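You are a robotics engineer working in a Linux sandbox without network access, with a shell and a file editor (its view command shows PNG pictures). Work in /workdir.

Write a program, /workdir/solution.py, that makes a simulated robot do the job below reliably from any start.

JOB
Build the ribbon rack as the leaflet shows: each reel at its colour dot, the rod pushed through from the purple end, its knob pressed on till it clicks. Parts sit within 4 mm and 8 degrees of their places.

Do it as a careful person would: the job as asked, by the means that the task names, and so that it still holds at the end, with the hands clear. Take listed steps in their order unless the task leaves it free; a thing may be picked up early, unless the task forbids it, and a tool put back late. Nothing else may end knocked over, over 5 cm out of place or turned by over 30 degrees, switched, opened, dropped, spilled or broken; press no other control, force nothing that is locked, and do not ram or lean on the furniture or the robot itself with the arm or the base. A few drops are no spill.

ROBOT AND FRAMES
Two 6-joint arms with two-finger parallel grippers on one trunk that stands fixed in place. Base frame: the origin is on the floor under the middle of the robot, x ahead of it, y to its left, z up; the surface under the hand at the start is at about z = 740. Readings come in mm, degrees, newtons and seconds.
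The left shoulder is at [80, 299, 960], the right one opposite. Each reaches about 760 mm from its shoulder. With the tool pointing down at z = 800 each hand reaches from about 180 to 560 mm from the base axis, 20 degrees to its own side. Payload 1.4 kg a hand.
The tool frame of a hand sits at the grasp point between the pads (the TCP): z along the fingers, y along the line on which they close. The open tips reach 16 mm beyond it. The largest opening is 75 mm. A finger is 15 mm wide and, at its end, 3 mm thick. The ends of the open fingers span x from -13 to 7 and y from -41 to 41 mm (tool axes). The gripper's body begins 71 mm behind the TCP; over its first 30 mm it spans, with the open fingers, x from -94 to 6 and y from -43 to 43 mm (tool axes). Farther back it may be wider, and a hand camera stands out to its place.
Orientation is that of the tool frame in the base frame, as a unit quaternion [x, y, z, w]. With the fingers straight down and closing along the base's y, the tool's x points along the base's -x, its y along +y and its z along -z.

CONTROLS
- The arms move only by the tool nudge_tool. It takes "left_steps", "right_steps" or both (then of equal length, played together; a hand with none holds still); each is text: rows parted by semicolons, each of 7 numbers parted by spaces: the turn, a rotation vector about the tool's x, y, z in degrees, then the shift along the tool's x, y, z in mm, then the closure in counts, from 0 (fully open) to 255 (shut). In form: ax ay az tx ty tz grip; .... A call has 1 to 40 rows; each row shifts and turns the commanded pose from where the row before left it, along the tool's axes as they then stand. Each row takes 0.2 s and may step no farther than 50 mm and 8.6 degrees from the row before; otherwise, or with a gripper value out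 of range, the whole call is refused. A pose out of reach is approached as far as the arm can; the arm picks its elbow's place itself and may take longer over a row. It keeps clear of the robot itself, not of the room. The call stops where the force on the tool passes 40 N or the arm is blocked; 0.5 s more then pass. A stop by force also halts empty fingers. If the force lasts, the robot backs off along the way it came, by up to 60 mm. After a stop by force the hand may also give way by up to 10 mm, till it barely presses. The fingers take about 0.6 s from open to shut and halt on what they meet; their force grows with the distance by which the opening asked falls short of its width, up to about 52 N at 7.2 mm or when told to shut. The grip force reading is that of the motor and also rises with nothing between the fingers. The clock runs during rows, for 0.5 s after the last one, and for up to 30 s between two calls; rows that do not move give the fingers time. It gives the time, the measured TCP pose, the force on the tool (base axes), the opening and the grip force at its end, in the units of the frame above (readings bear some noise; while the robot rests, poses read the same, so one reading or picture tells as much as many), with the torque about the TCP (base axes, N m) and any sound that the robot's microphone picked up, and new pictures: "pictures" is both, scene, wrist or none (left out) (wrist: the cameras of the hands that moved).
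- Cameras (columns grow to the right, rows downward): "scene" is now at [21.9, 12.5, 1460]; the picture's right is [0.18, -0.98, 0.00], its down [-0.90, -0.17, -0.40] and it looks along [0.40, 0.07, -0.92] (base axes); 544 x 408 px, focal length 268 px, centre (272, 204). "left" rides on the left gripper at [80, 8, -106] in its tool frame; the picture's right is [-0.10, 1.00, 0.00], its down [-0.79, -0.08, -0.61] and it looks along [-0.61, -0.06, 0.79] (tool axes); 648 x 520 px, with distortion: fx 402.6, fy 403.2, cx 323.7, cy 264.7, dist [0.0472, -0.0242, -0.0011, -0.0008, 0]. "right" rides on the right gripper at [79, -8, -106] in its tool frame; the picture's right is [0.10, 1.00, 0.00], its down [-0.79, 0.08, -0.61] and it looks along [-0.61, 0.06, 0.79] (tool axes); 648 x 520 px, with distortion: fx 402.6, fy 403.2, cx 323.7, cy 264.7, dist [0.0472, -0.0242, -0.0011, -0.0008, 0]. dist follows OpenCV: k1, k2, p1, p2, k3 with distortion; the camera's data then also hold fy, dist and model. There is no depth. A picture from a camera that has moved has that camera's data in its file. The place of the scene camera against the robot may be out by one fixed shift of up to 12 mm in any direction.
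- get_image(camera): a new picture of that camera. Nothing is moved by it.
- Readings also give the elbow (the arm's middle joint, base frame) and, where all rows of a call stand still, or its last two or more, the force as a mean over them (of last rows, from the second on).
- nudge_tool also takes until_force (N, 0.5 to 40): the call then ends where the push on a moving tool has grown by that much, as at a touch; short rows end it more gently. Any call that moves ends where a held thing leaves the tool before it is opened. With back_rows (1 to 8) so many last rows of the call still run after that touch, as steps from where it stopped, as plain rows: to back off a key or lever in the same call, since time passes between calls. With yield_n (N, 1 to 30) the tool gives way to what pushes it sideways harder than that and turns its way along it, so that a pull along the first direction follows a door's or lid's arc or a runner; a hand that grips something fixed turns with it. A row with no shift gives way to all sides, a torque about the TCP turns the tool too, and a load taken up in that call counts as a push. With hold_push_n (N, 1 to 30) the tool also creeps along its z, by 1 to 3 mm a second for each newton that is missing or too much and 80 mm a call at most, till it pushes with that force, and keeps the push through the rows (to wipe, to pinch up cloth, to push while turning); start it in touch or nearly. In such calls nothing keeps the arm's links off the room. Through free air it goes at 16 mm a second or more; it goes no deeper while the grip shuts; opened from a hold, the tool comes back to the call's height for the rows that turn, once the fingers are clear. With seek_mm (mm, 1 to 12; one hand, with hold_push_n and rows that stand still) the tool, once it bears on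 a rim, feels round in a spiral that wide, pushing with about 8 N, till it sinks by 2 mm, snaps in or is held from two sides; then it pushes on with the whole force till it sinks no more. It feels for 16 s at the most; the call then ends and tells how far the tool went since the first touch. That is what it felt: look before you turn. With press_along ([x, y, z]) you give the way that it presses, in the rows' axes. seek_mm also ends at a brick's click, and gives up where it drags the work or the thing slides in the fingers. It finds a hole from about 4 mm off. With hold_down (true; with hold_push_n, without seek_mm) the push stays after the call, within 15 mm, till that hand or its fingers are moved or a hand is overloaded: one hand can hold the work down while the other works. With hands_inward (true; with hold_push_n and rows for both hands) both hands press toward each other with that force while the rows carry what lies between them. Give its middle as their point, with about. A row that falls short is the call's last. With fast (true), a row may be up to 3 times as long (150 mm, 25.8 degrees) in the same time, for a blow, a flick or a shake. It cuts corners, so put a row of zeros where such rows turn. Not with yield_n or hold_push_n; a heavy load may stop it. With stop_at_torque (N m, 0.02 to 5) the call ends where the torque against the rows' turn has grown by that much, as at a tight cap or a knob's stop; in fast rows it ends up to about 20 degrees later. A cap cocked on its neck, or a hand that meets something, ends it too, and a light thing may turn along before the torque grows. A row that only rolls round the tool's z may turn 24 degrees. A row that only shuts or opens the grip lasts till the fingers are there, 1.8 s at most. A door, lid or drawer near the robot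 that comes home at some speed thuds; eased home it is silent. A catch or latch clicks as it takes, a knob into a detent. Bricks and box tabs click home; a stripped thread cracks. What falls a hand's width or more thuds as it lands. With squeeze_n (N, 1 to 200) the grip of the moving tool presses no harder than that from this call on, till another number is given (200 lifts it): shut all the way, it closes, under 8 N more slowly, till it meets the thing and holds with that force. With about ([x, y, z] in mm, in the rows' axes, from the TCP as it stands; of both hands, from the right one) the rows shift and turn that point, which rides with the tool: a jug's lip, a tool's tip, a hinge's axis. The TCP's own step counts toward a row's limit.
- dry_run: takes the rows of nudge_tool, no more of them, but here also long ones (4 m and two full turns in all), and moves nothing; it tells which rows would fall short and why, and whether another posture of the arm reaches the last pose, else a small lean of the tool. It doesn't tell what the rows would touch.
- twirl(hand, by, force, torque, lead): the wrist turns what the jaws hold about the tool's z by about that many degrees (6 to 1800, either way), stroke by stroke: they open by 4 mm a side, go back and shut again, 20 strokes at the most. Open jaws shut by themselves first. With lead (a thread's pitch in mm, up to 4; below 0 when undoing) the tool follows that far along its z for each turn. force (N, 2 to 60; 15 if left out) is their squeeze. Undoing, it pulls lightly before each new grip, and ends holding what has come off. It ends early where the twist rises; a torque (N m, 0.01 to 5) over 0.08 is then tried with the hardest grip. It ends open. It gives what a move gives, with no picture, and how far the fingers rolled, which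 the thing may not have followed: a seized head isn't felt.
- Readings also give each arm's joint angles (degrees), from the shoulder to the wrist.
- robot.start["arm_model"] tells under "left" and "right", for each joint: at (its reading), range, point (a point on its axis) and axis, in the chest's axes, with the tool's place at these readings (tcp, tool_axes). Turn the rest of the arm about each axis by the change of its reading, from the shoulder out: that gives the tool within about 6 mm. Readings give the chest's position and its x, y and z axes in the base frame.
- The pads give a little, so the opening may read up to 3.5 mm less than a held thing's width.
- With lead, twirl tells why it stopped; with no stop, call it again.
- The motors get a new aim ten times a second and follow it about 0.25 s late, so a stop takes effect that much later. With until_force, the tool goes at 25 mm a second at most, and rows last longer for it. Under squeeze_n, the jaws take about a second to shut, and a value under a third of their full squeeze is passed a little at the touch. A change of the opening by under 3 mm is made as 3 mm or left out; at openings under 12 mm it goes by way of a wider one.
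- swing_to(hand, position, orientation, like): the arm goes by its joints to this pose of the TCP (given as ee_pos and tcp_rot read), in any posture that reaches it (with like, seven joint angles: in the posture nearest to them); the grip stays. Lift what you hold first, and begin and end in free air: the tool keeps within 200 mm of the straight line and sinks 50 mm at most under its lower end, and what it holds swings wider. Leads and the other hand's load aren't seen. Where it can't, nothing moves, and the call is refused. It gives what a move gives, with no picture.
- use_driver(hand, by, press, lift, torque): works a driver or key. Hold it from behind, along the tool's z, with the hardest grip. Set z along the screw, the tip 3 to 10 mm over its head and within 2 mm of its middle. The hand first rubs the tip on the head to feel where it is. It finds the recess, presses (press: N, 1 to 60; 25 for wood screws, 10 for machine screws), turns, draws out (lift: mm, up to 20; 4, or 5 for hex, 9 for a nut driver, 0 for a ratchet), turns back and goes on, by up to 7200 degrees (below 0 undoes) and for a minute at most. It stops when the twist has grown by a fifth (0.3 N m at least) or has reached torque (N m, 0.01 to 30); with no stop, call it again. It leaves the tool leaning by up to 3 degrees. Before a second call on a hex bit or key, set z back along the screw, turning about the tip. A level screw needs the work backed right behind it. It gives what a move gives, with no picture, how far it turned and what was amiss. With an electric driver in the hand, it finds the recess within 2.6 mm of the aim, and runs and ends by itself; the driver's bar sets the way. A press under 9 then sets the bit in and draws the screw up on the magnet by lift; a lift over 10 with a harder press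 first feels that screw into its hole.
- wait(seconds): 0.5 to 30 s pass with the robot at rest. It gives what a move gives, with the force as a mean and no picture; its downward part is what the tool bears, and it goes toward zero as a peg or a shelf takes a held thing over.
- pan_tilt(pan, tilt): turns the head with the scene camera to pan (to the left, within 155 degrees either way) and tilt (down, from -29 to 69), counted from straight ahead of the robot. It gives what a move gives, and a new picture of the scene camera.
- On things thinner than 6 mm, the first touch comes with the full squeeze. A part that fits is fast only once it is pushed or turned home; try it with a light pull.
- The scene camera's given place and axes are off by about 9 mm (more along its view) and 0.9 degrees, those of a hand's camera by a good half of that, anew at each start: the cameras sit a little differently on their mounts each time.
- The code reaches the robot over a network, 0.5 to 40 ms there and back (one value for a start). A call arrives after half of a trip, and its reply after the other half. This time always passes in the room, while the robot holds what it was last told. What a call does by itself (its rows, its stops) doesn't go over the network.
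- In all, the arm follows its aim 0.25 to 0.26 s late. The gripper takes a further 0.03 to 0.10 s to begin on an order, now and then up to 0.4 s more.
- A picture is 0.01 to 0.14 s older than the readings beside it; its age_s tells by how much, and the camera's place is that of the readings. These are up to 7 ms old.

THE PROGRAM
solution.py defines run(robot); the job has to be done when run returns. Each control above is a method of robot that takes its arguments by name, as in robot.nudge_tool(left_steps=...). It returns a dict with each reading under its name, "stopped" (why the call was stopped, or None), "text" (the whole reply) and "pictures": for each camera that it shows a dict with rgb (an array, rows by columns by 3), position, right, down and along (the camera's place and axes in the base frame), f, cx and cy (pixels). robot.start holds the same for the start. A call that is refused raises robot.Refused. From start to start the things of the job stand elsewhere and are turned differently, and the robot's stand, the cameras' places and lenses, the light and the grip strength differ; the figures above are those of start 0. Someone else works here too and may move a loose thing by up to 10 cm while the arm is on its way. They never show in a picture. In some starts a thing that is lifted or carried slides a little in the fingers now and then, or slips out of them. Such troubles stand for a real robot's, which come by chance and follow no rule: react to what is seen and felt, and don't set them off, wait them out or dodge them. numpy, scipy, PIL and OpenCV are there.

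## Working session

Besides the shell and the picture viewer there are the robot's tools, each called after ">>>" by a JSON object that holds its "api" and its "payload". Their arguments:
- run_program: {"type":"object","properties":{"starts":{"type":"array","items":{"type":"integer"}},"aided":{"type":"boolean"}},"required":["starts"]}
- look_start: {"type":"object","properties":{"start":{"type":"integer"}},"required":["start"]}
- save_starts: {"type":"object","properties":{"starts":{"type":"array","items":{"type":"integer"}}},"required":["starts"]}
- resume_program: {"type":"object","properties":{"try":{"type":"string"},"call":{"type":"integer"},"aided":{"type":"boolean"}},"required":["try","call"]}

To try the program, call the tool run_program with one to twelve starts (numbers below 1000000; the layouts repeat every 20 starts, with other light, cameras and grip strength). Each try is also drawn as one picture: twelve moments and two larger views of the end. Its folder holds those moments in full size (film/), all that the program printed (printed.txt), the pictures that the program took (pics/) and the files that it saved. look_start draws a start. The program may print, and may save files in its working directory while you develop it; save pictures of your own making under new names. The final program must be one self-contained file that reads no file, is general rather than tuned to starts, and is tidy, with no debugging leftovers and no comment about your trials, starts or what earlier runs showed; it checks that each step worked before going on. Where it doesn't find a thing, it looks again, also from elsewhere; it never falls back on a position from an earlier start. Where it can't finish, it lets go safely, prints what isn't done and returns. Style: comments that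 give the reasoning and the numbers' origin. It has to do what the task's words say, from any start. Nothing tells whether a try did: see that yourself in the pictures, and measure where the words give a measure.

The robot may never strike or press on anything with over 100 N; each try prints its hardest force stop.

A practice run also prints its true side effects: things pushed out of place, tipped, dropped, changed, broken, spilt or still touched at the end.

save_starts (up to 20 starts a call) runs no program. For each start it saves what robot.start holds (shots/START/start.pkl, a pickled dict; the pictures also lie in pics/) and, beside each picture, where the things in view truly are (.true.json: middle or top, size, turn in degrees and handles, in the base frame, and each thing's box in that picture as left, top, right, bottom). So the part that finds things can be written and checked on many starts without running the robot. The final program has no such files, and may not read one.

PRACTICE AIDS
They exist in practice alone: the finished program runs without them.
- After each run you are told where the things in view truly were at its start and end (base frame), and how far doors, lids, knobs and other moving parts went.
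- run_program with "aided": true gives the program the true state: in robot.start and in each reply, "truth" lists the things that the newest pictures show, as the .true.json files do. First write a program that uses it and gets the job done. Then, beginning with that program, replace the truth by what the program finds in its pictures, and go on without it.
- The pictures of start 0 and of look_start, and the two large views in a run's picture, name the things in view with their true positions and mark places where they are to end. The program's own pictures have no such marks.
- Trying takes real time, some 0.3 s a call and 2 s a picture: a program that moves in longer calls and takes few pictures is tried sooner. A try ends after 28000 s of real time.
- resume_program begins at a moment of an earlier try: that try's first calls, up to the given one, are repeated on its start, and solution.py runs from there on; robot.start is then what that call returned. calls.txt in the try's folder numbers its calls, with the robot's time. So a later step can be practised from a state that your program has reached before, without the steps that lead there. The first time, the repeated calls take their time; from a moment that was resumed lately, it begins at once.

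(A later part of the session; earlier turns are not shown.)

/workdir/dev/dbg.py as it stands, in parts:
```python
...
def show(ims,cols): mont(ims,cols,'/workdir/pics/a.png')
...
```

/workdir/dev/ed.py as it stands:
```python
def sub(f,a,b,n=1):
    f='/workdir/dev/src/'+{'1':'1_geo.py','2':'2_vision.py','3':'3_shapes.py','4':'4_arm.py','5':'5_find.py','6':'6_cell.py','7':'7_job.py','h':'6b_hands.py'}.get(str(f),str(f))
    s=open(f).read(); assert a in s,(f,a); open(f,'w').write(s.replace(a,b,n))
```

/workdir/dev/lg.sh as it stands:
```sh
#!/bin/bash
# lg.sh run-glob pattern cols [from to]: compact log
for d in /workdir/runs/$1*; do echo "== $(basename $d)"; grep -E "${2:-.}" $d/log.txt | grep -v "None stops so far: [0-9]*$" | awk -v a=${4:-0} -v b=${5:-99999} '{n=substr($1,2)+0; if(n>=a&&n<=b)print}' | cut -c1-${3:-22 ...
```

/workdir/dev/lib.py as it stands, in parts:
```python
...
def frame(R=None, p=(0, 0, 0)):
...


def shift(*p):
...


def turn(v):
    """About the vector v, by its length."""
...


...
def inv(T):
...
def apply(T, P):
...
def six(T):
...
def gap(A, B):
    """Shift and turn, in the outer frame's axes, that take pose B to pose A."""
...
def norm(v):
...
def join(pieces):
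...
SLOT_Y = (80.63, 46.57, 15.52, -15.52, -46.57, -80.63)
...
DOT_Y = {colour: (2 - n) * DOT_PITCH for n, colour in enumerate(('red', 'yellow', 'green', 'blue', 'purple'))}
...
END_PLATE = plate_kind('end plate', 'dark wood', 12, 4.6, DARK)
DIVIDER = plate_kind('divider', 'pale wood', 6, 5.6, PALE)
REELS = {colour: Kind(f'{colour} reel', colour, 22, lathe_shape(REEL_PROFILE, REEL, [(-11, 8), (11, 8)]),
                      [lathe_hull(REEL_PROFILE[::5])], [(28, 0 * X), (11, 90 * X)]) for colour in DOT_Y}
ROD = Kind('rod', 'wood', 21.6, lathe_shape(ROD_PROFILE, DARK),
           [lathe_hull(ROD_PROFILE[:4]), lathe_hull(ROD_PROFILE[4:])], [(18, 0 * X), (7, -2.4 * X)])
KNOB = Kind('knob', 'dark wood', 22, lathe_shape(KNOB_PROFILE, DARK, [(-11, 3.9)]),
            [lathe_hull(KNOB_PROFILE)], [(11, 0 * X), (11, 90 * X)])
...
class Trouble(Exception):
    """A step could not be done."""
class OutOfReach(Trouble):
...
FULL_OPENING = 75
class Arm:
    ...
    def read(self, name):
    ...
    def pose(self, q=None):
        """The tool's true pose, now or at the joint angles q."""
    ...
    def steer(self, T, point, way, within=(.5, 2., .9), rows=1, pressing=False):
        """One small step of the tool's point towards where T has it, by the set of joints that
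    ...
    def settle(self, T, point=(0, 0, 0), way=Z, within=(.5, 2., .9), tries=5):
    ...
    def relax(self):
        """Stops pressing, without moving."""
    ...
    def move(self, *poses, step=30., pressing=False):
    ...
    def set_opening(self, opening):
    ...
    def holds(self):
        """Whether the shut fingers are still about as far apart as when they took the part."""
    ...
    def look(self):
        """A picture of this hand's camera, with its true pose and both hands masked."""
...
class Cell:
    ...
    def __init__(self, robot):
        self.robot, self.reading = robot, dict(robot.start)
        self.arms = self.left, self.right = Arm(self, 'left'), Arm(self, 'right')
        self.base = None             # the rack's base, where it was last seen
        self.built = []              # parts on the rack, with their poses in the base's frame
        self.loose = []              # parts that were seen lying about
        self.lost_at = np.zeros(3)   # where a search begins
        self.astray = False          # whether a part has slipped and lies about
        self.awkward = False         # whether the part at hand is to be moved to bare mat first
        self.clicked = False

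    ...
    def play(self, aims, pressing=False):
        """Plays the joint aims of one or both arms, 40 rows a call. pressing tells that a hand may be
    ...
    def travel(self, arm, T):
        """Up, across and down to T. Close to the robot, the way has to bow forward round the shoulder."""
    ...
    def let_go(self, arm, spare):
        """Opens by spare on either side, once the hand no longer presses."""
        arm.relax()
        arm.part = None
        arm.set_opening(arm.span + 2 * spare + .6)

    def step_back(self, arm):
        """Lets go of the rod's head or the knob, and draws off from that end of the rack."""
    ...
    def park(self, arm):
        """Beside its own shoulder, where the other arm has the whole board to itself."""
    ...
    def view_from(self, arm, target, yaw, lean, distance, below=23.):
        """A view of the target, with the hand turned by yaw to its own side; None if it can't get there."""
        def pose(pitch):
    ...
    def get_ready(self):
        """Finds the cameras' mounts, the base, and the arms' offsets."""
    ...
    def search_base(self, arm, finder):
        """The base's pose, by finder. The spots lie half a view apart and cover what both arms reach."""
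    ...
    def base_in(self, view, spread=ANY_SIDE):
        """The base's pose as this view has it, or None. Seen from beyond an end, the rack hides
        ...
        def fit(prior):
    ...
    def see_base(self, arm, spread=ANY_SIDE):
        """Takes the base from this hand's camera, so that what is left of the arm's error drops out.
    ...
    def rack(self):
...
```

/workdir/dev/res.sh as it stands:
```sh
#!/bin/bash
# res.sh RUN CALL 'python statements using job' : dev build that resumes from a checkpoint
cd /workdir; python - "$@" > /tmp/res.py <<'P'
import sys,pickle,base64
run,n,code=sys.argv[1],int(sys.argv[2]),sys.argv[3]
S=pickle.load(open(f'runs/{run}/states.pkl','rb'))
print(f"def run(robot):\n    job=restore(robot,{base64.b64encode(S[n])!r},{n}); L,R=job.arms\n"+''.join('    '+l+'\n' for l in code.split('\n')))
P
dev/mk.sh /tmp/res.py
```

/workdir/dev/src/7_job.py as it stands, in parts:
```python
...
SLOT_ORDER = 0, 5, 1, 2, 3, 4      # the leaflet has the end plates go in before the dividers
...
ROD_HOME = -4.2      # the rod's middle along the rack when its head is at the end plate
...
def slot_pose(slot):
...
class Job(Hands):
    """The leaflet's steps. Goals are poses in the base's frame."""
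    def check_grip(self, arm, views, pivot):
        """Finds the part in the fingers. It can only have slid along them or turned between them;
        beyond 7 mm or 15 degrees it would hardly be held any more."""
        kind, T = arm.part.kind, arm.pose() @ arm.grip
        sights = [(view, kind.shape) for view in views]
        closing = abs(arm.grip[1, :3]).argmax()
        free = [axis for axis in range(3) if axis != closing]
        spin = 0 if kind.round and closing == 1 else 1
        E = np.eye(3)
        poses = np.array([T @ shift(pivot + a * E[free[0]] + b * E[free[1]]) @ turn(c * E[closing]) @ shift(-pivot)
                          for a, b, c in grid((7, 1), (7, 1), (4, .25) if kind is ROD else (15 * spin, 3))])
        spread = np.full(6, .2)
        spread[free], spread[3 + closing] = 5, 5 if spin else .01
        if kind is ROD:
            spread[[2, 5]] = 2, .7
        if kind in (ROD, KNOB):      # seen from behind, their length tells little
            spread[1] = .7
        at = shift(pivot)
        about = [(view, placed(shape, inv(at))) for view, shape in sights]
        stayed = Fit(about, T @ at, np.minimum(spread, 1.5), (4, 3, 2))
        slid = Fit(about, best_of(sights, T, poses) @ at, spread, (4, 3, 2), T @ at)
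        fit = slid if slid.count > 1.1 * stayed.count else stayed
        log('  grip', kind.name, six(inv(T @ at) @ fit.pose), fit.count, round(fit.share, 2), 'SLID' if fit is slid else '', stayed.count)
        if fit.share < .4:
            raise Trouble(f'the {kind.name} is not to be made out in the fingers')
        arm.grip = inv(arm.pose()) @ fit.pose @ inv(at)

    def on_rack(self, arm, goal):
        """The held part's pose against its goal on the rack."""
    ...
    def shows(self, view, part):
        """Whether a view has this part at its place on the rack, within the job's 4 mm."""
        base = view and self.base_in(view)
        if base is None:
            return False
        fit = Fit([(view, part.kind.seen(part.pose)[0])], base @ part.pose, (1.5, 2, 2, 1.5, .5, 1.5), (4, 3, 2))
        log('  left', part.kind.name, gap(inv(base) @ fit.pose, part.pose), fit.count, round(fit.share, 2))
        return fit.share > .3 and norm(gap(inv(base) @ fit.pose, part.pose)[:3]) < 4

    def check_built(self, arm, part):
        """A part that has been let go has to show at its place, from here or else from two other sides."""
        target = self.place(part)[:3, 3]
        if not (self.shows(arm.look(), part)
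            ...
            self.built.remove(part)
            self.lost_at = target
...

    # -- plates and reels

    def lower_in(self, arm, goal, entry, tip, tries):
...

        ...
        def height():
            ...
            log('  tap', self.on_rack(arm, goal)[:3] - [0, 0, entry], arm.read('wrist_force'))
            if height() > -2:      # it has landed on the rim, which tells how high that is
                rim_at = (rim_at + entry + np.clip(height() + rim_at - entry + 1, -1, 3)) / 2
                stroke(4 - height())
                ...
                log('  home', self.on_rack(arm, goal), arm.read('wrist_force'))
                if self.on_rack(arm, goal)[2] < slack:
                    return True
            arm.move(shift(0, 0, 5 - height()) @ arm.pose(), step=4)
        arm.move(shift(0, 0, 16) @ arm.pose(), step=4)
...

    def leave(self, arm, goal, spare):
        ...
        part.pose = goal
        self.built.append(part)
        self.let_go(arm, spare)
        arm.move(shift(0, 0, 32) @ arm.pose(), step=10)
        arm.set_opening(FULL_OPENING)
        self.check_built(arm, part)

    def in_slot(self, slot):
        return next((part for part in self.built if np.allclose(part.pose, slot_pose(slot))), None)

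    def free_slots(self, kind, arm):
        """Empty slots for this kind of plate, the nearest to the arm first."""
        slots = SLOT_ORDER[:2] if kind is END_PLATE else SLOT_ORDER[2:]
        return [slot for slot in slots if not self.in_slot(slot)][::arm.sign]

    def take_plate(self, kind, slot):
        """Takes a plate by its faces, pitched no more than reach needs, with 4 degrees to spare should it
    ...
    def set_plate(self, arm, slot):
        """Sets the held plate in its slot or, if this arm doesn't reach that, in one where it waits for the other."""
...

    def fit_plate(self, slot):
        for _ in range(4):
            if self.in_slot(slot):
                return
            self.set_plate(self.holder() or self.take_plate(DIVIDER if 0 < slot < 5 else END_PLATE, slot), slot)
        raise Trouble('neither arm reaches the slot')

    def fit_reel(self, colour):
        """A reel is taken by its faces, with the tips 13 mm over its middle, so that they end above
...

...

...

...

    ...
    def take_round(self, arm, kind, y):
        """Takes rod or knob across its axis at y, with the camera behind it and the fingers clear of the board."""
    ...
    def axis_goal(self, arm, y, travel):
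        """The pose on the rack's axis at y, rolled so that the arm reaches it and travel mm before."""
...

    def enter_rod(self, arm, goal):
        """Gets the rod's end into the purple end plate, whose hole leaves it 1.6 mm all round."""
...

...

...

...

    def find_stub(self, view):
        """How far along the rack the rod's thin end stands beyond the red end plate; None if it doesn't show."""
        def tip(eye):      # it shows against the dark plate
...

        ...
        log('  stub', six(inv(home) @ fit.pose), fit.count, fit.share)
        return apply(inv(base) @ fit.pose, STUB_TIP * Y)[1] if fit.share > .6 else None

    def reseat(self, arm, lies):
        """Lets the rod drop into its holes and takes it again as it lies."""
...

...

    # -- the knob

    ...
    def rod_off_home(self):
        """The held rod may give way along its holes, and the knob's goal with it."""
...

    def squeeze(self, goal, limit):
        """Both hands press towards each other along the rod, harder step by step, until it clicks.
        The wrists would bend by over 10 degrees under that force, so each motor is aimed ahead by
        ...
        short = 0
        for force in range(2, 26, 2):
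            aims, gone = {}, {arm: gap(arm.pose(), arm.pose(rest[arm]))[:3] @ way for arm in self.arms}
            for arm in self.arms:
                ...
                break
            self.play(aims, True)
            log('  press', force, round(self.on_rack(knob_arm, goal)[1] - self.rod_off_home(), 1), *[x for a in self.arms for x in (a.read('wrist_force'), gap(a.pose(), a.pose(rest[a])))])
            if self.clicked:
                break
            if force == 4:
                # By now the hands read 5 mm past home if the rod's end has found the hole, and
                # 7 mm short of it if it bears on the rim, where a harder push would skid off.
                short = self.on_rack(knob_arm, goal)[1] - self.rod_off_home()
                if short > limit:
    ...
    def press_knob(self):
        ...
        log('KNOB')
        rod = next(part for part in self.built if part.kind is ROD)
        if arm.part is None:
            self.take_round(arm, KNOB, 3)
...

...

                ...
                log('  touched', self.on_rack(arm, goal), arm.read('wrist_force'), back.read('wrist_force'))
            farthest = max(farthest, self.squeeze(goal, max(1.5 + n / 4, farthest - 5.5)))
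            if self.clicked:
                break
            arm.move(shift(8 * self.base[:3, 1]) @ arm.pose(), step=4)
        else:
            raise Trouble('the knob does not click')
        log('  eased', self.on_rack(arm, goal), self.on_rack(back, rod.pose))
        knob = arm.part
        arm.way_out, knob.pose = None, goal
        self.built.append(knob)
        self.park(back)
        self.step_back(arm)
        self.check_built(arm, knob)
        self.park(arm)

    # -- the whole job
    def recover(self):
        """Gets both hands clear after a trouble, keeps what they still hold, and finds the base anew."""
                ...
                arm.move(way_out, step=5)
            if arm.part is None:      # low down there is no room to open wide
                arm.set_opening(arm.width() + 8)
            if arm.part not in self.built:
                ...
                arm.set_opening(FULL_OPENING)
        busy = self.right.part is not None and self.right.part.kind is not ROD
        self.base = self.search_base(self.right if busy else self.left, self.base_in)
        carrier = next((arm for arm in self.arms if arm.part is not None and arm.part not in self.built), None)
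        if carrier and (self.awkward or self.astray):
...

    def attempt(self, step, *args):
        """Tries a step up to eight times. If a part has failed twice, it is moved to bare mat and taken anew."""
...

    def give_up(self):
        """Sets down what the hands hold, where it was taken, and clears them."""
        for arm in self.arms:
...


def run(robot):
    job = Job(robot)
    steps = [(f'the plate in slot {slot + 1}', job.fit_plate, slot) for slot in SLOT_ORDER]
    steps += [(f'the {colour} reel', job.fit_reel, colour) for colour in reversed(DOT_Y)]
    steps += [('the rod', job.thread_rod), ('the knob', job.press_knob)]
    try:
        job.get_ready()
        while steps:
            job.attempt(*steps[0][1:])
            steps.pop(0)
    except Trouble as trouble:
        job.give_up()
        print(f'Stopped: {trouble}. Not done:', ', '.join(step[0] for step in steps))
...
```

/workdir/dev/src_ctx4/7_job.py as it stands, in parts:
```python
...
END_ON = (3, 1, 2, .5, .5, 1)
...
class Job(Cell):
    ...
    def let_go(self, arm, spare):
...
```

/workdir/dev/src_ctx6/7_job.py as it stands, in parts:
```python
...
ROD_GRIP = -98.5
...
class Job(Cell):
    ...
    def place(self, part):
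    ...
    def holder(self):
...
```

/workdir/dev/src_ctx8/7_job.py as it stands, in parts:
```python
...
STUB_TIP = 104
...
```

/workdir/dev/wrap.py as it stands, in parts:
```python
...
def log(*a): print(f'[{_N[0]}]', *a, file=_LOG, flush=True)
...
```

```bash
cd /workdir && python - <<'P'
import sys; sys.path.insert(0,'dev')
from ed import sub
import re
p='dev/src/7_job.py'; s=open(p).read()
def rep(a,b):
    global s
    assert s.count(a)==1,(s.count(a),a); s=s.replace(a,b)
def cut(a,b,new):
    global s
    i=s.index(a); j=s.index(b,i); s=s[:i]+new+s[j:]

# the knob's tilt
rep('''        spin = 0 if kind.round and closing == 1 else 1
''','''        spin = 0 if kind.round and kind is not ROD else 1      # a reel's turn, or the knob's, doesn't show
''')

# checks of what has been let go
cut('    def check_built(self, arm, part):','    # -- plates and reels','''    def check_built(self, arm, parts, view):
        """Parts that have been let go have to show at their places, in this view or else from two other sides."""
        for part in parts:
            target = self.place(part)[:3, 3]
            if not (self.shows(view, part)
                    or any(self.shows(self.view_from(arm, target, yaw, 10, 260), part) for yaw in (0, 50))):
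                self.built.remove(part)
                self.lost_at, self.unchecked = target, []
                raise Trouble(f'the {part.kind.name} has not stayed in its place')
        self.unchecked = []

''')
rep('''            if height() > -2:      # it has landed on the rim, which tells how high that is
''','''            # It may have landed on the rim, which tells how high that is. The plates' tops, which
            # a reel lands on, are round and may take it 4 mm lower.
            if height() > (-4.5 if arm.part.kind.round else -2.5):
''')
rep('''                if self.on_rack(arm, goal)[2] < slack:
                    return True
''','''                x, y, z = self.on_rack(arm, goal)[:3]
                if z < slack and np.hypot(x, y) < 8:      # the soft wrist may be bent by some millimetres
                    return True
                if z > 12:      # caught so high up, a firmer push won't help
                    break
''')
rep('''        self.built.append(part)
        self.let_go(arm, spare)
        arm.move(shift(0, 0, 32) @ arm.pose(), step=10)
        arm.set_opening(FULL_OPENING)
        self.check_built(arm, part)

    def in_slot(self, slot):
        return next((part for part in self.built if np.allclose(part.pose, slot_pose(slot))), None)
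''','''        self.built.append(part)
        self.unchecked = [part]
        self.let_go(arm, spare)
        arm.move(shift(0, 0, 32) @ arm.pose(), step=10)
        arm.set_opening(FULL_OPENING)
        self.check_built(arm, [part], arm.look())

    def in_slot(self, slot):
        return next((part for part in self.built if np.allclose(part.pose, slot_pose(slot))), None)

    def on_axis(self, kind):
        return next((part for part in self.built if part.kind is kind), None)
''')
cut('    def fit_plate(self, slot):','    def fit_reel(','''    def fit_plate(self, slot):
        for _ in range(3):      # it may have to wait in another slot first
            self.set_plate(self.holder() or self.take_plate(DIVIDER if 0 < slot < 5 else END_PLATE, slot), slot)
            if self.in_slot(slot):
                return
        raise Trouble('neither arm reaches the slot')

''')

# the rod
cut('    def enter_rod(self, arm, goal):','    def find_stub(','''    def watch_rack(self):
        """The left camera's view along the rack, from beyond the red end. From this low, the rod's end
        will stand before the end plate."""
        view = self.view_from(self.left, apply(self.base, [0, 40, 20]), 60, 18, 330, 30)
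        if view is None:
            raise OutOfReach(self.left)
        self.stood = self.base_in(view)
        return view

    def follow_base(self):
        """About 4 N push the whole rack along. The left camera stands still, and sees that best."""
        view = self.left.look()
        stands = self.base_in(view)
        if stands is not None:
            self.base = self.base if self.stood is None else stands @ inv(self.stood) @ self.base
            self.stood = stands
        return view

    def enter_rod(self, arm, goal):
        """Gets the rod's end into the purple end plate, whose hole leaves it 1.6 mm all round."""
        entry = SLOT_Y[5] - END_PLATE.width / 2 - STUB_TIP - ROD_HOME

        def tool(y, x=0, z=0):
            return self.base @ shift(x, entry + y, z) @ goal @ inv(arm.grip)

        def look_at_rod():      # it turns about the middle of its head, and does so whenever its end is stubbed
            self.check_grip(arm, [arm.look()], -93 * Y)
            return apply(arm.grip, STUB_TIP * Y)

        self.travel(arm, tool(-30))
        self.watch_rack()
        point = look_at_rod()
        arm.way_out = tool(-20)
        for dx, dz in [(0, 0), (0, 0), (0, 1.5), (0, -1.5), (1.5, 0), (-1.5, 0)] * 2:
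            for _ in range(2):
                self.see_base(arm, END_ON)
                arm.settle(tool(-10, dx, dz), point, self.base[:3, 1], (.6, 2, .7), 8)
            log('  aimed', six(inv(self.base @ shift(0, entry, 0) @ goal @ shift(0, STUB_TIP, 0)) @ arm.pose() @ arm.grip @ shift(0, STUB_TIP, 0)))
            for y in 3, 16:
                arm.steer(tool(y, dx, dz), point, self.base[:3, 1], (.6, 2, 1.5), 3, True)
                log('  in', self.on_rack(arm, goal) - [0, entry, 0, 0, 0, 0], arm.read('wrist_force'))
            self.follow_base()
            self.see_base(arm, END_ON)
            log('  entered', self.on_rack(arm, goal) - [0, entry, 0, 0, 0, 0])
            if self.on_rack(arm, goal)[1] > entry + 10:
                return
            arm.move(tool(-14), step=5)
            point = look_at_rod()
        raise Trouble('the rod does not go in')

    def push_rod(self, arm, goal):
        """Pushes the rod on, 15 mm at a time, till the other hand's camera has its end stand out."""
        def tool(y):
            return self.base @ shift(aside[0], y, aside[2]) @ goal @ inv(arm.grip)

        def depth():
            return self.on_rack(arm, goal)[1]

        began, aside, catches = self.base, Z, 0
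        for _ in range(40):
            was = depth()
            arm.move(tool(min(was + 15, 5)), step=5, pressing=True)
            force = arm.read('wrist_force') @ self.base[:3, :3]
            view = self.follow_base()
            base = self.base_in(arm.look(), END_ON)
            if base is not None and norm(gap(base, self.base)) < 4:     # near the end, the hand hides the base
                self.base = base
            log('  rod', self.on_rack(arm, goal), force, aside, gap(self.base, began)[:3])
            # The holes guide the rod, so the hand gives way to them: 2 N stand for about 1 mm.
            aside = np.clip(.8 * aside + .2 * Z + .5 * (force - np.clip(force, -.7, .7)), -3, 3)
            if depth() > -6 and self.stands_out(view):
                return
            if norm(gap(self.base, began)[:3]) > 20:      # it only pushes the rack before it
                break
            if force[1] < -2.5 or depth() < was + 4:
                # A push bends the leaning wrist down, which jams the rod: draw back, and come again.
                arm.move(tool(depth() - 6), step=3)
                catches += 1
                if catches % 2 == 0 and depth() > -60:      # from here on, the rod lies level by itself
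                    self.reseat(arm, shift(0, depth(), 0) @ goal)
        raise Trouble('the rod does not go through')

''')
rep('''    def find_stub(self, view):
        """How far along the rack the rod's thin end stands beyond the red end plate; None if it doesn't show."""''','''    def stands_out(self, view):
        """Whether the rod's thin end shows beyond the red end plate, within 4 mm of its place."""''')
rep('''        if base is None:
            return None
        home =''','''        if base is None:
            return False
        home =''')
rep('''        return apply(inv(base) @ fit.pose, STUB_TIP * Y)[1] if fit.share > .6 else None
''','''        return fit.share > .55 and (inv(home) @ fit.pose)[1, 3] > -4
''')
cut('    def reseat(self, arm, lies):','    # -- the knob','''    def reseat(self, arm, lies, T=None):
        """Lets rod or knob come to rest on the rack, and takes it again as it lies; from T, if that is given."""
        arm.relax()
        arm.set_opening(arm.part.kind.width + 8)
        if T is not None:
            arm.settle(T)
        arm.set_opening(0)
        if not arm.holds():
            raise Trouble(f'the {arm.part.kind.name} has dropped')
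        arm.grip = inv(arm.pose()) @ self.base @ lies

    def thread_rod(self):
        """The purple end is the right arm's. It keeps hold of the rod, to back it against the knob."""
        arm, other = self.right, self.left
        log('ROD')
        if arm.part is None:
            self.park(arm)
            self.check_built(other, list(map(self.on_axis, REELS.values())), self.watch_rack())
            self.take_round(arm, ROD, ROD_GRIP)
        self.park(other)
        goal = self.axis_goal(arm, ROD_HOME, 215)      # from 30 mm before the first hole
        self.enter_rod(arm, goal)
        self.push_rod(arm, goal)
        self.reseat(arm, goal)
        arm.way_out, arm.part.pose = None, goal
        self.built.append(arm.part)
        self.see_base(other)
        arm.grip = inv(arm.pose()) @ self.base @ goal

''')
rep('''        rod = next(part for part in self.built if part.kind is ROD)
''','''        rod = self.on_axis(ROD)
''')
rep('''    def squeeze(self, goal, limit):
''','''    def knob_short(self, goal):
        return self.on_rack(self.left, goal)[1] - self.rod_off_home()

    def squeeze(self, goal, limit):
''')
rep("short = self.on_rack(knob_arm, goal)[1] - self.rod_off_home()","short = self.knob_short(goal)")
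rep("round(self.on_rack(knob_arm, goal)[1] - self.rod_off_home(), 1)","round(self.knob_short(goal), 1)")
open(p,'w').write(s)
P
grep -n "def press_knob" -A48 dev/src/7_job.py | head -5
```

```text
469:    def press_knob(self):
470-        arm, back = self.left, self.right
471-        log('KNOB')
472-        rod = self.on_axis(ROD)
473-        if arm.part is None:
```

```bash
cd /workdir && python - <<'P'
import sys; sys.path.insert(0,'dev')
from ed import sub
p='dev/src/7_job.py'; s=open(p).read()
def rep(a,b):
    global s
    assert s.count(a)==1,(s.count(a),a); s=s.replace(a,b)
def cut(a,b,new):
    global s
    i=s.index(a); j=s.index(b,i) if b else len(s); s=s[:i]+new+s[j:]
rep("        for force in range(2, 26, 2):\n","        for force in range(2, 22, 2):      # it clicks at about 14 N, and over 20 N it slides in the fingers\n")
rep('''            self.play(aims, True)
            log('  press',''','''            try:
                self.play(aims, True)
            except Trouble:      # even after a stop, the hands have to ease off
                break
            log('  press',''')
rep('''    def press_knob(self):
''','''    def comes_off(self, goal):
        """Draws the knob back. If it is wedged on the rod, the other hand gives way instead."""
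        was = self.knob_short(goal)
        self.left.move(shift(14 * self.base[:3, 1]) @ self.left.pose(), step=4, pressing=True)
        log('  drawn', was, self.knob_short(goal), self.left.read('wrist_force'))
        return self.knob_short(goal) > was + 7

    def press_home(self, goal):
        """After a push: goes on till the knob has clicked or is off the rod again, as a hand that rose with it
        wedged would lift the whole rack. Let go, it hangs loose on the rod, drooping by 0 to 12 degrees."""
        arm = self.left
        for _ in range(4):
            if self.clicked or arm.holds() and self.comes_off(goal):
                return
            self.right.relax()
            hangs = shift(goal[:3, 3] + (4 + self.rod_off_home()) * Y)
            roll = frame(goal[:3, :3])
            self.reseat(arm, hangs @ turn(-6 * X) @ roll, self.base @ hangs @ roll @ inv(arm.grip))
            self.squeeze(goal, np.inf)
        if not self.clicked:
            self.step_back(arm)
            raise Trouble('the knob sticks on the rod')

    def press_knob(self):
''')
rep('''            farthest = max(farthest, self.squeeze(goal, max(1.5 + n / 4, farthest - 5.5)))
            if self.clicked:
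                break
            arm.move(shift(8 * self.base[:3, 1]) @ arm.pose(), step=4)
        else:
            raise Trouble('the knob does not click')
''','''            limit = max(1.5 + n / 4, farthest - 5.5)
            short = self.squeeze(goal, limit)
            self.press_home(goal)
            if self.clicked or short <= limit:
                break
            farthest = max(farthest, short)
        if not self.clicked:
            self.awkward = True      # how it sits in the fingers by now doesn't show from behind
            raise Trouble('the knob does not click')
''')
rep('''        self.built.append(knob)
        self.park(back)
        self.step_back(arm)
        self.check_built(arm, knob)
        self.park(arm)
''','''        self.built.append(knob)
        self.unchecked = [knob]
        self.park(back)
        self.step_back(arm)
        self.check_built(arm, [knob], arm.look())
''')
rep('''            if arm.part is None:      # low down there is no room to open wide
''','''            if arm.part in self.unchecked:
                self.step_back(arm)
            if arm.part is None:      # low down there is no room to open wide
''')
rep('''        busy = self.right.part is not None and self.right.part.kind is not ROD
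        self.base = self.search_base(self.right if busy else self.left, self.base_in)
''','''        looker = self.right if self.right.part is not None and self.right.part.kind is not ROD else self.left
        self.base = self.search_base(looker, self.base_in)
        self.check_built(looker, self.unchecked, None)
''')
cut('    def attempt(self, step, *args):','    def give_up(self):','''    def to_do(self):
        """The steps that are left, in the leaflet's order: a name, a method and its arguments."""
        plates = [(f'the plate in slot {slot + 1}', self.fit_plate, slot)
                  for slot in SLOT_ORDER if not self.in_slot(slot)]
        others = [(REELS[colour], self.fit_reel, colour) for colour in reversed(DOT_Y)]
        others += [(ROD, self.thread_rod), (KNOB, self.press_knob)]
        return plates + [(f'the {kind.name}', *step) for kind, *step in others if not self.on_axis(kind)]

    def build(self):
        """A step may fail seven times. If a part has failed twice, it is moved to bare mat and taken anew."""
        troubles, troubled = collections.Counter(), False
        while troubled or self.to_do():
            try:
                if troubled:
                    self.recover()
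                else:
                    name, step, *args = self.to_do()[0]
                    self.awkward &= name in troubles
                    step(*args)
                troubled = False
            except Trouble as trouble:
                log('TROUBLE', trouble)
                troubles[name] += 1
                if troubles[name] == 8:
                    raise
                troubled = True
                self.awkward |= troubles[name] in (2, 5)

''')
rep('''    def give_up(self):
        """Sets down what the hands hold, where it was taken, and clears them."""''','''    def clear_hands(self):
        """Sets down what the hands still hold, where it was taken, and parks them."""''')
cut('def run(robot):',None,'''def run(robot):
    job = Job(robot)
    try:
        job.get_ready()
        job.build()
        outcome = 'The rack is built.'
    except Exception as trouble:      # whatever has stopped the job, the hands have to let go safely
        log(__import__('traceback').format_exc())
        outcome = f'Stopped: {trouble}. Not done: ' + ', '.join(step[0] for step in job.to_do())
    job.clear_hands()
    print(outcome)
''')
open(p,'w').write(s)
sub(6,'''        arm.relax()
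        arm.part = None
        arm.set_opening(arm.span''','''        arm.part = None
        arm.relax()
        arm.set_opening(arm.span''')
sub(6,'''        self.loose = []              # parts''','''        self.unchecked = []          # those of them that have not been seen there yet
        self.loose = []              # parts''')
P
cat dev/mk.sh; grep -n "attempt\|give_up" -r dev/*.py dev/src | cut -c1-120
```

```text
#!/bin/bash
# mk.sh [extra files]: dev build -> solution.py ; dev/lib.py is the bare build
cd /workdir; cat dev/src/*.py > dev/lib.py; cat dev/lib.py "$@" dev/wrap.py > solution.py; python -m py_compile solution.py
dev/exp_drop.py:41:        try: job.attempt(*step); res.append(f'{drop or ""}{_N[0] - n}')
dev/exp_drop.py:43:            log('FAILED', _tb.format_exc()[-700:]); res.append(f'{drop}{_N[0] - n} {e}'); job.give_up
dev/lib.py:2313:    def attempt(self, step, *args):
dev/lib.py:2329:    def give_up(self):
dev/lib.py:2352:            job.attempt(*steps[0][1:])
dev/lib.py:2355:        job.give_up()
```

```bash
cd /workdir && sed -i 's/job.attempt(\*step)/attempt(job, *step)/; s/job.give_up/job.clear_hands/' dev/exp_drop.py && dev/res.sh 030_start306 891 'goal = job.axis_goal(L, ROD_HOME+STUB_TIP, 45)
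log(job.on_rack(L,goal), job.knob_short(goal))
job.press_home(goal); log("clicked", job.clicked)
L.way_out=None
job.step_back(L)
job.step_back(R)
job.view_from(L, apply(job.base,[0,80,20]), 0, 10, 230)'
```

```text
(no output)
```

>>> {"api": "resume_program", "payload": {"try": "030_start306", "call": 891}}

```text
start 306: the program ran to its end; ended at 1058 s after 32 calls; force stops 0; side effects: none; picture: runs/032_start306/film.png
truly, at the start (base frame, mm): rack divider middle [228.0, -120.0, 777.0], turned -90.0 degrees; end plate middle [228.0, -170.0, 777.0], turned -90.0 degrees; rack divider middle [228.0, -220.0, 777.0], turned -90.0 degrees; rack divider middle [328.0, -120.0, 777.0], turned -90.0 degrees; rack divider middle [328.0, -170.0, 777.0], turned -90.0 degrees; end plate middle [328.0, -220.0, 777.0], turned -90.0 degrees; ribbon reel middle [238.0, 315.0, 776.0], turned 179.0 degrees; ribbon reel middle [343.0, 315.0, 776.0], turned 178.0 degrees; ribbon reel middle [238.0, 365.0, 776.0], turned 179.0 degrees; ribbon reel middle [343.0, 365.0, 776.0], turned 178.0 degrees; ribbon reel middle [238.0, 265.0, 776.0], turned 178.0 degrees; rack rod middle [443.0, 57.0, 766.0], turned 0.0 degrees; end knob middle [443.0, 243.0, 759.0], turned -93.0 degrees; rack base middle [309.0, 85.0, 761.0], turned -90.0 degrees; ribbon project board middle [323.0, 70.0, 753.0], turned -90.0 degrees; leaflet middle [653.0, 84.0, 873.0], turned -79.0 degrees
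truly, at the end (base frame, mm): rack divider middle [313.0, 135.0, 780.0], turned -90.0 degrees; end plate middle [313.0, 169.0, 780.0], turned -90.0 degrees; rack divider middle [313.0, 104.0, 780.0], turned -90.0 degrees; rack divider middle [313.0, 73.0, 780.0], turned -90.0 degrees; rack divider middle [313.0, 42.0, 780.0], turned -90.0 degrees; end plate middle [313.0, 8.0, 780.0], turned -90.0 degrees; ribbon reel middle [313.0, 150.0, 794.0], turned -180.0 degrees; ribbon reel middle [313.0, 118.0, 794.0], turned -180.0 degrees; ribbon reel middle [313.0, 87.0, 794.0], turned -180.0 degrees; ribbon reel middle [313.0, 58.0, 794.0], turned -180.0 degrees; ribbon reel middle [313.0, 28.0, 794.0], turned -180.0 degrees; rack rod middle [313.0, 84.0, 793.0], turned 0.0 degrees; end knob middle [313.0, 188.0, 793.0], turned 180.0 degrees; ribbon project board middle [323.0, 70.0, 753.0], turned -90.0 degrees; rack base middle [309.0, 88.0, 761.0], turned -90.0 degrees; leaflet middle [653.0, 84.0, 873.0], turned -79.0 degrees
```

```bash
cd /workdir; dev/lg.sh "032_*" "." 200
```

```text
== 032_start306
[891] [1.25 -1.4 -3.11 0.49 0.84 0.25] -3.830194127178939
[892] drawn -3.830194127178939 -1.7677092764879312 [-0.7 -3.2 -0.1]
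[902] press 2 3.2 [1. 1.1 0.1] [0.16 -0.39 0.19 -0.15 0.17 0.2] [-0.8 -2.6 -0.5] [0.2 0.67 0.65 0.08 0.04 0.04]
[903] press 4 1.4 [0.6 3.4 0.] [-0.19 -1.24 0.28 -0.23 0.19 0.05] [-0.4 -4. -0.1] [-0.22 1.53 0.88 0.23 0.08 0.19]
[904] press 6 -3.9 [1. 5.2 -1.1] [-0.98 -5.43 1.58 1.48 0.16 0.07] [0.6 -5.5 0.6] [-0.74 2.97 0.97 0.48 0.04 0.39]
[905] press 8 -6.7 [-0.3 9.1 -0.6] [-1.08 -6.82 1.18 1.6 0.09 -0.03] [-0.4 -10.2 0.5] [-1.73 4.45 1.37 0.15 0.51 0.56]
[906] press 10 -7.7 [-0.5 9.5 -0.9] [-0.38 -7.26 1.43 1.45 -0.22 -0.24] [-1.6 -13.1 1.2] [-1.57 5.02 1.33 0.19 0.6 0.3]
[907] press 12 -8.5 [-0.8 9.6 -0.4] [0.62 -7.26 0.6 1.14 -0.63 -0.63] [-0.2 -13.9 1.8] [-1.67 5.82 1.25 -0.06 0.47 -0.02]
[908] press 14 -9.5 [-0.8 13.1 -0.3] [0.92 -7.63 0.09 0.62 -0.49 -0.44] [-0.7 -16.3 1.3] [-1.49 6.35 1.13 -0.05 0.39 -0.06]
[910] >> nudge_tool None heard: snap
[910] press 16 -11.5 [-0.7 14.3 -0.2] [0.48 -8.43 -0.34 0.37 -0.08 -0.06] [-1.4 -18.9 2.2] [-1.38 7.46 0.95 0.04 0.4 -0.04]
[911] clicked True
```

```bash
cd /workdir; ls; ls dev dev/src; wc -l dev/src/*; cat dev/mk.sh; cat dev/final.py
```

```text
__pycache__
dev
pics
runs
shots
solution.py
start0
dev:
basic.py
bundle.py
cal.pkl
cal_0.pkl
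cal_1.pkl
cal_11.pkl
calall.pkl
core.py
dbg.py
dl.sh
ed.py
exp1.py
exp2.py
exp3.py
exp4.py
exp5.py
exp_drop.py
expbase.py
final.py
finger.pkl
j.pkl
kin.py
lg.sh
lib.py
m.py
mk.sh
models.py
plot.py
py
res.sh
src
src_ctx10a
src_ctx3
src_ctx4
src_ctx5
src_ctx6
src_ctx7
src_ctx8
src_ctx9a
t1.py
t10.py
t11.py
t12.py
t13.py
t14.py
t2.py
t20.py
t21.py
t22.py
t23.py
t24.py
t25.py
t26.py
t27.py
t28.py
t3.py
t30.py
t31.py
t32.py
t33.py
t34.py
t35.py
t36.py
t37.py
t38.py
t39.py
t4.py
t40.py
t41.py
t42.py
t43.py
t5.py
t6.py
t7.py
t8.py
t9.py
v.py
vis.py
wrap.py

dev/src:
1_geo.py
2_vision.py
3_shapes.py
4_arm.py
5_find.py
6_cell.py
6b_hands.py
7_job.py
    99 dev/src/1_geo.py
   221 dev/src/2_vision.py
   245 dev/src/3_shapes.py
   337 dev/src/4_arm.py
   212 dev/src/5_find.py
   292 dev/src/6_cell.py
   404 dev/src/6b_hands.py
   627 dev/src/7_job.py
  2437 total
#!/bin/bash
# mk.sh [extra files]: dev build -> solution.py ; dev/lib.py is the bare build
cd /workdir; cat dev/src/*.py > dev/lib.py; cat dev/lib.py "$@" dev/wrap.py > solution.py; python -m py_compile solution.py
"""final.py: solution.py without the dev log lines, with some checks"""
import glob,re,ast,builtins,symtable
src=''.join(open(f).read() for f in sorted(glob.glob('/workdir/dev/src/*.py'),key=lambda f:f.replace('6b','6z')))
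out=[l for l in src.split('\n') if not l.lstrip().startswith('log(')]
s='\n'.join(out)
s=s.replace("except Trouble as trouble:\n                if troubles == 7","except Trouble:\n                if troubles == 7")
s=re.sub(r'\n+(# -{60})',r'\n\n\n\1',s).rstrip()+'\n'
open('/workdir/solution.py','w').write(s)
tree=ast.parse(s)
for i,l in enumerate(s.split('\n')):
    if len(l)>120: print('long',i+1,len(l))
names=[n for n in ast.walk(tree) if isinstance(n,ast.Name)]
loads={n.id for n in names if isinstance(n.ctx,ast.Load)}|{n.attr for n in ast.walk(tree) if isinstance(n,ast.Attribute) and isinstance(n.ctx,ast.Load)}
top=symtable.symtable(s,'s','exec'); G={x.get_name() for x in top.get_symbols() if x.is_assigned() or x.is_imported() or x.is_namespace()}
print('unused globals',G-loads-{'run'})
def walk(t):
    for x in t.get_symbols():
        if x.is_global() and x.is_referenced() and x.get_name() not in G and not hasattr(builtins,x.get_name()): print('undefined',x.get_name(),t.get_name())
    for c in t.get_children(): walk(c)
walk(top)
for f in ast.walk(tree):
    if isinstance(f,ast.FunctionDef):
        if f.name not in loads and not f.name.startswith('__') and f.name!='run': print('unused def',f.name)
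        ns=[n for n in ast.walk(f) if isinstance(n,ast.Name)]
        un=({n.id for n in ns if isinstance(n.ctx,ast.Store)}|{a.arg for a in f.args.args})-{n.id for n in ns if isinstance(n.ctx,ast.Load)}-{'_','self'}
        if un: print('unused in',f.name,un)
print('attrs never read',{n.attr for n in ast.walk(tree) if isinstance(n,ast.Attribute) and isinstance(n.ctx,ast.Store)}-loads)
print(len(s.split('\n')),'lines', 'log(' in s.replace('np.log(',''))
```

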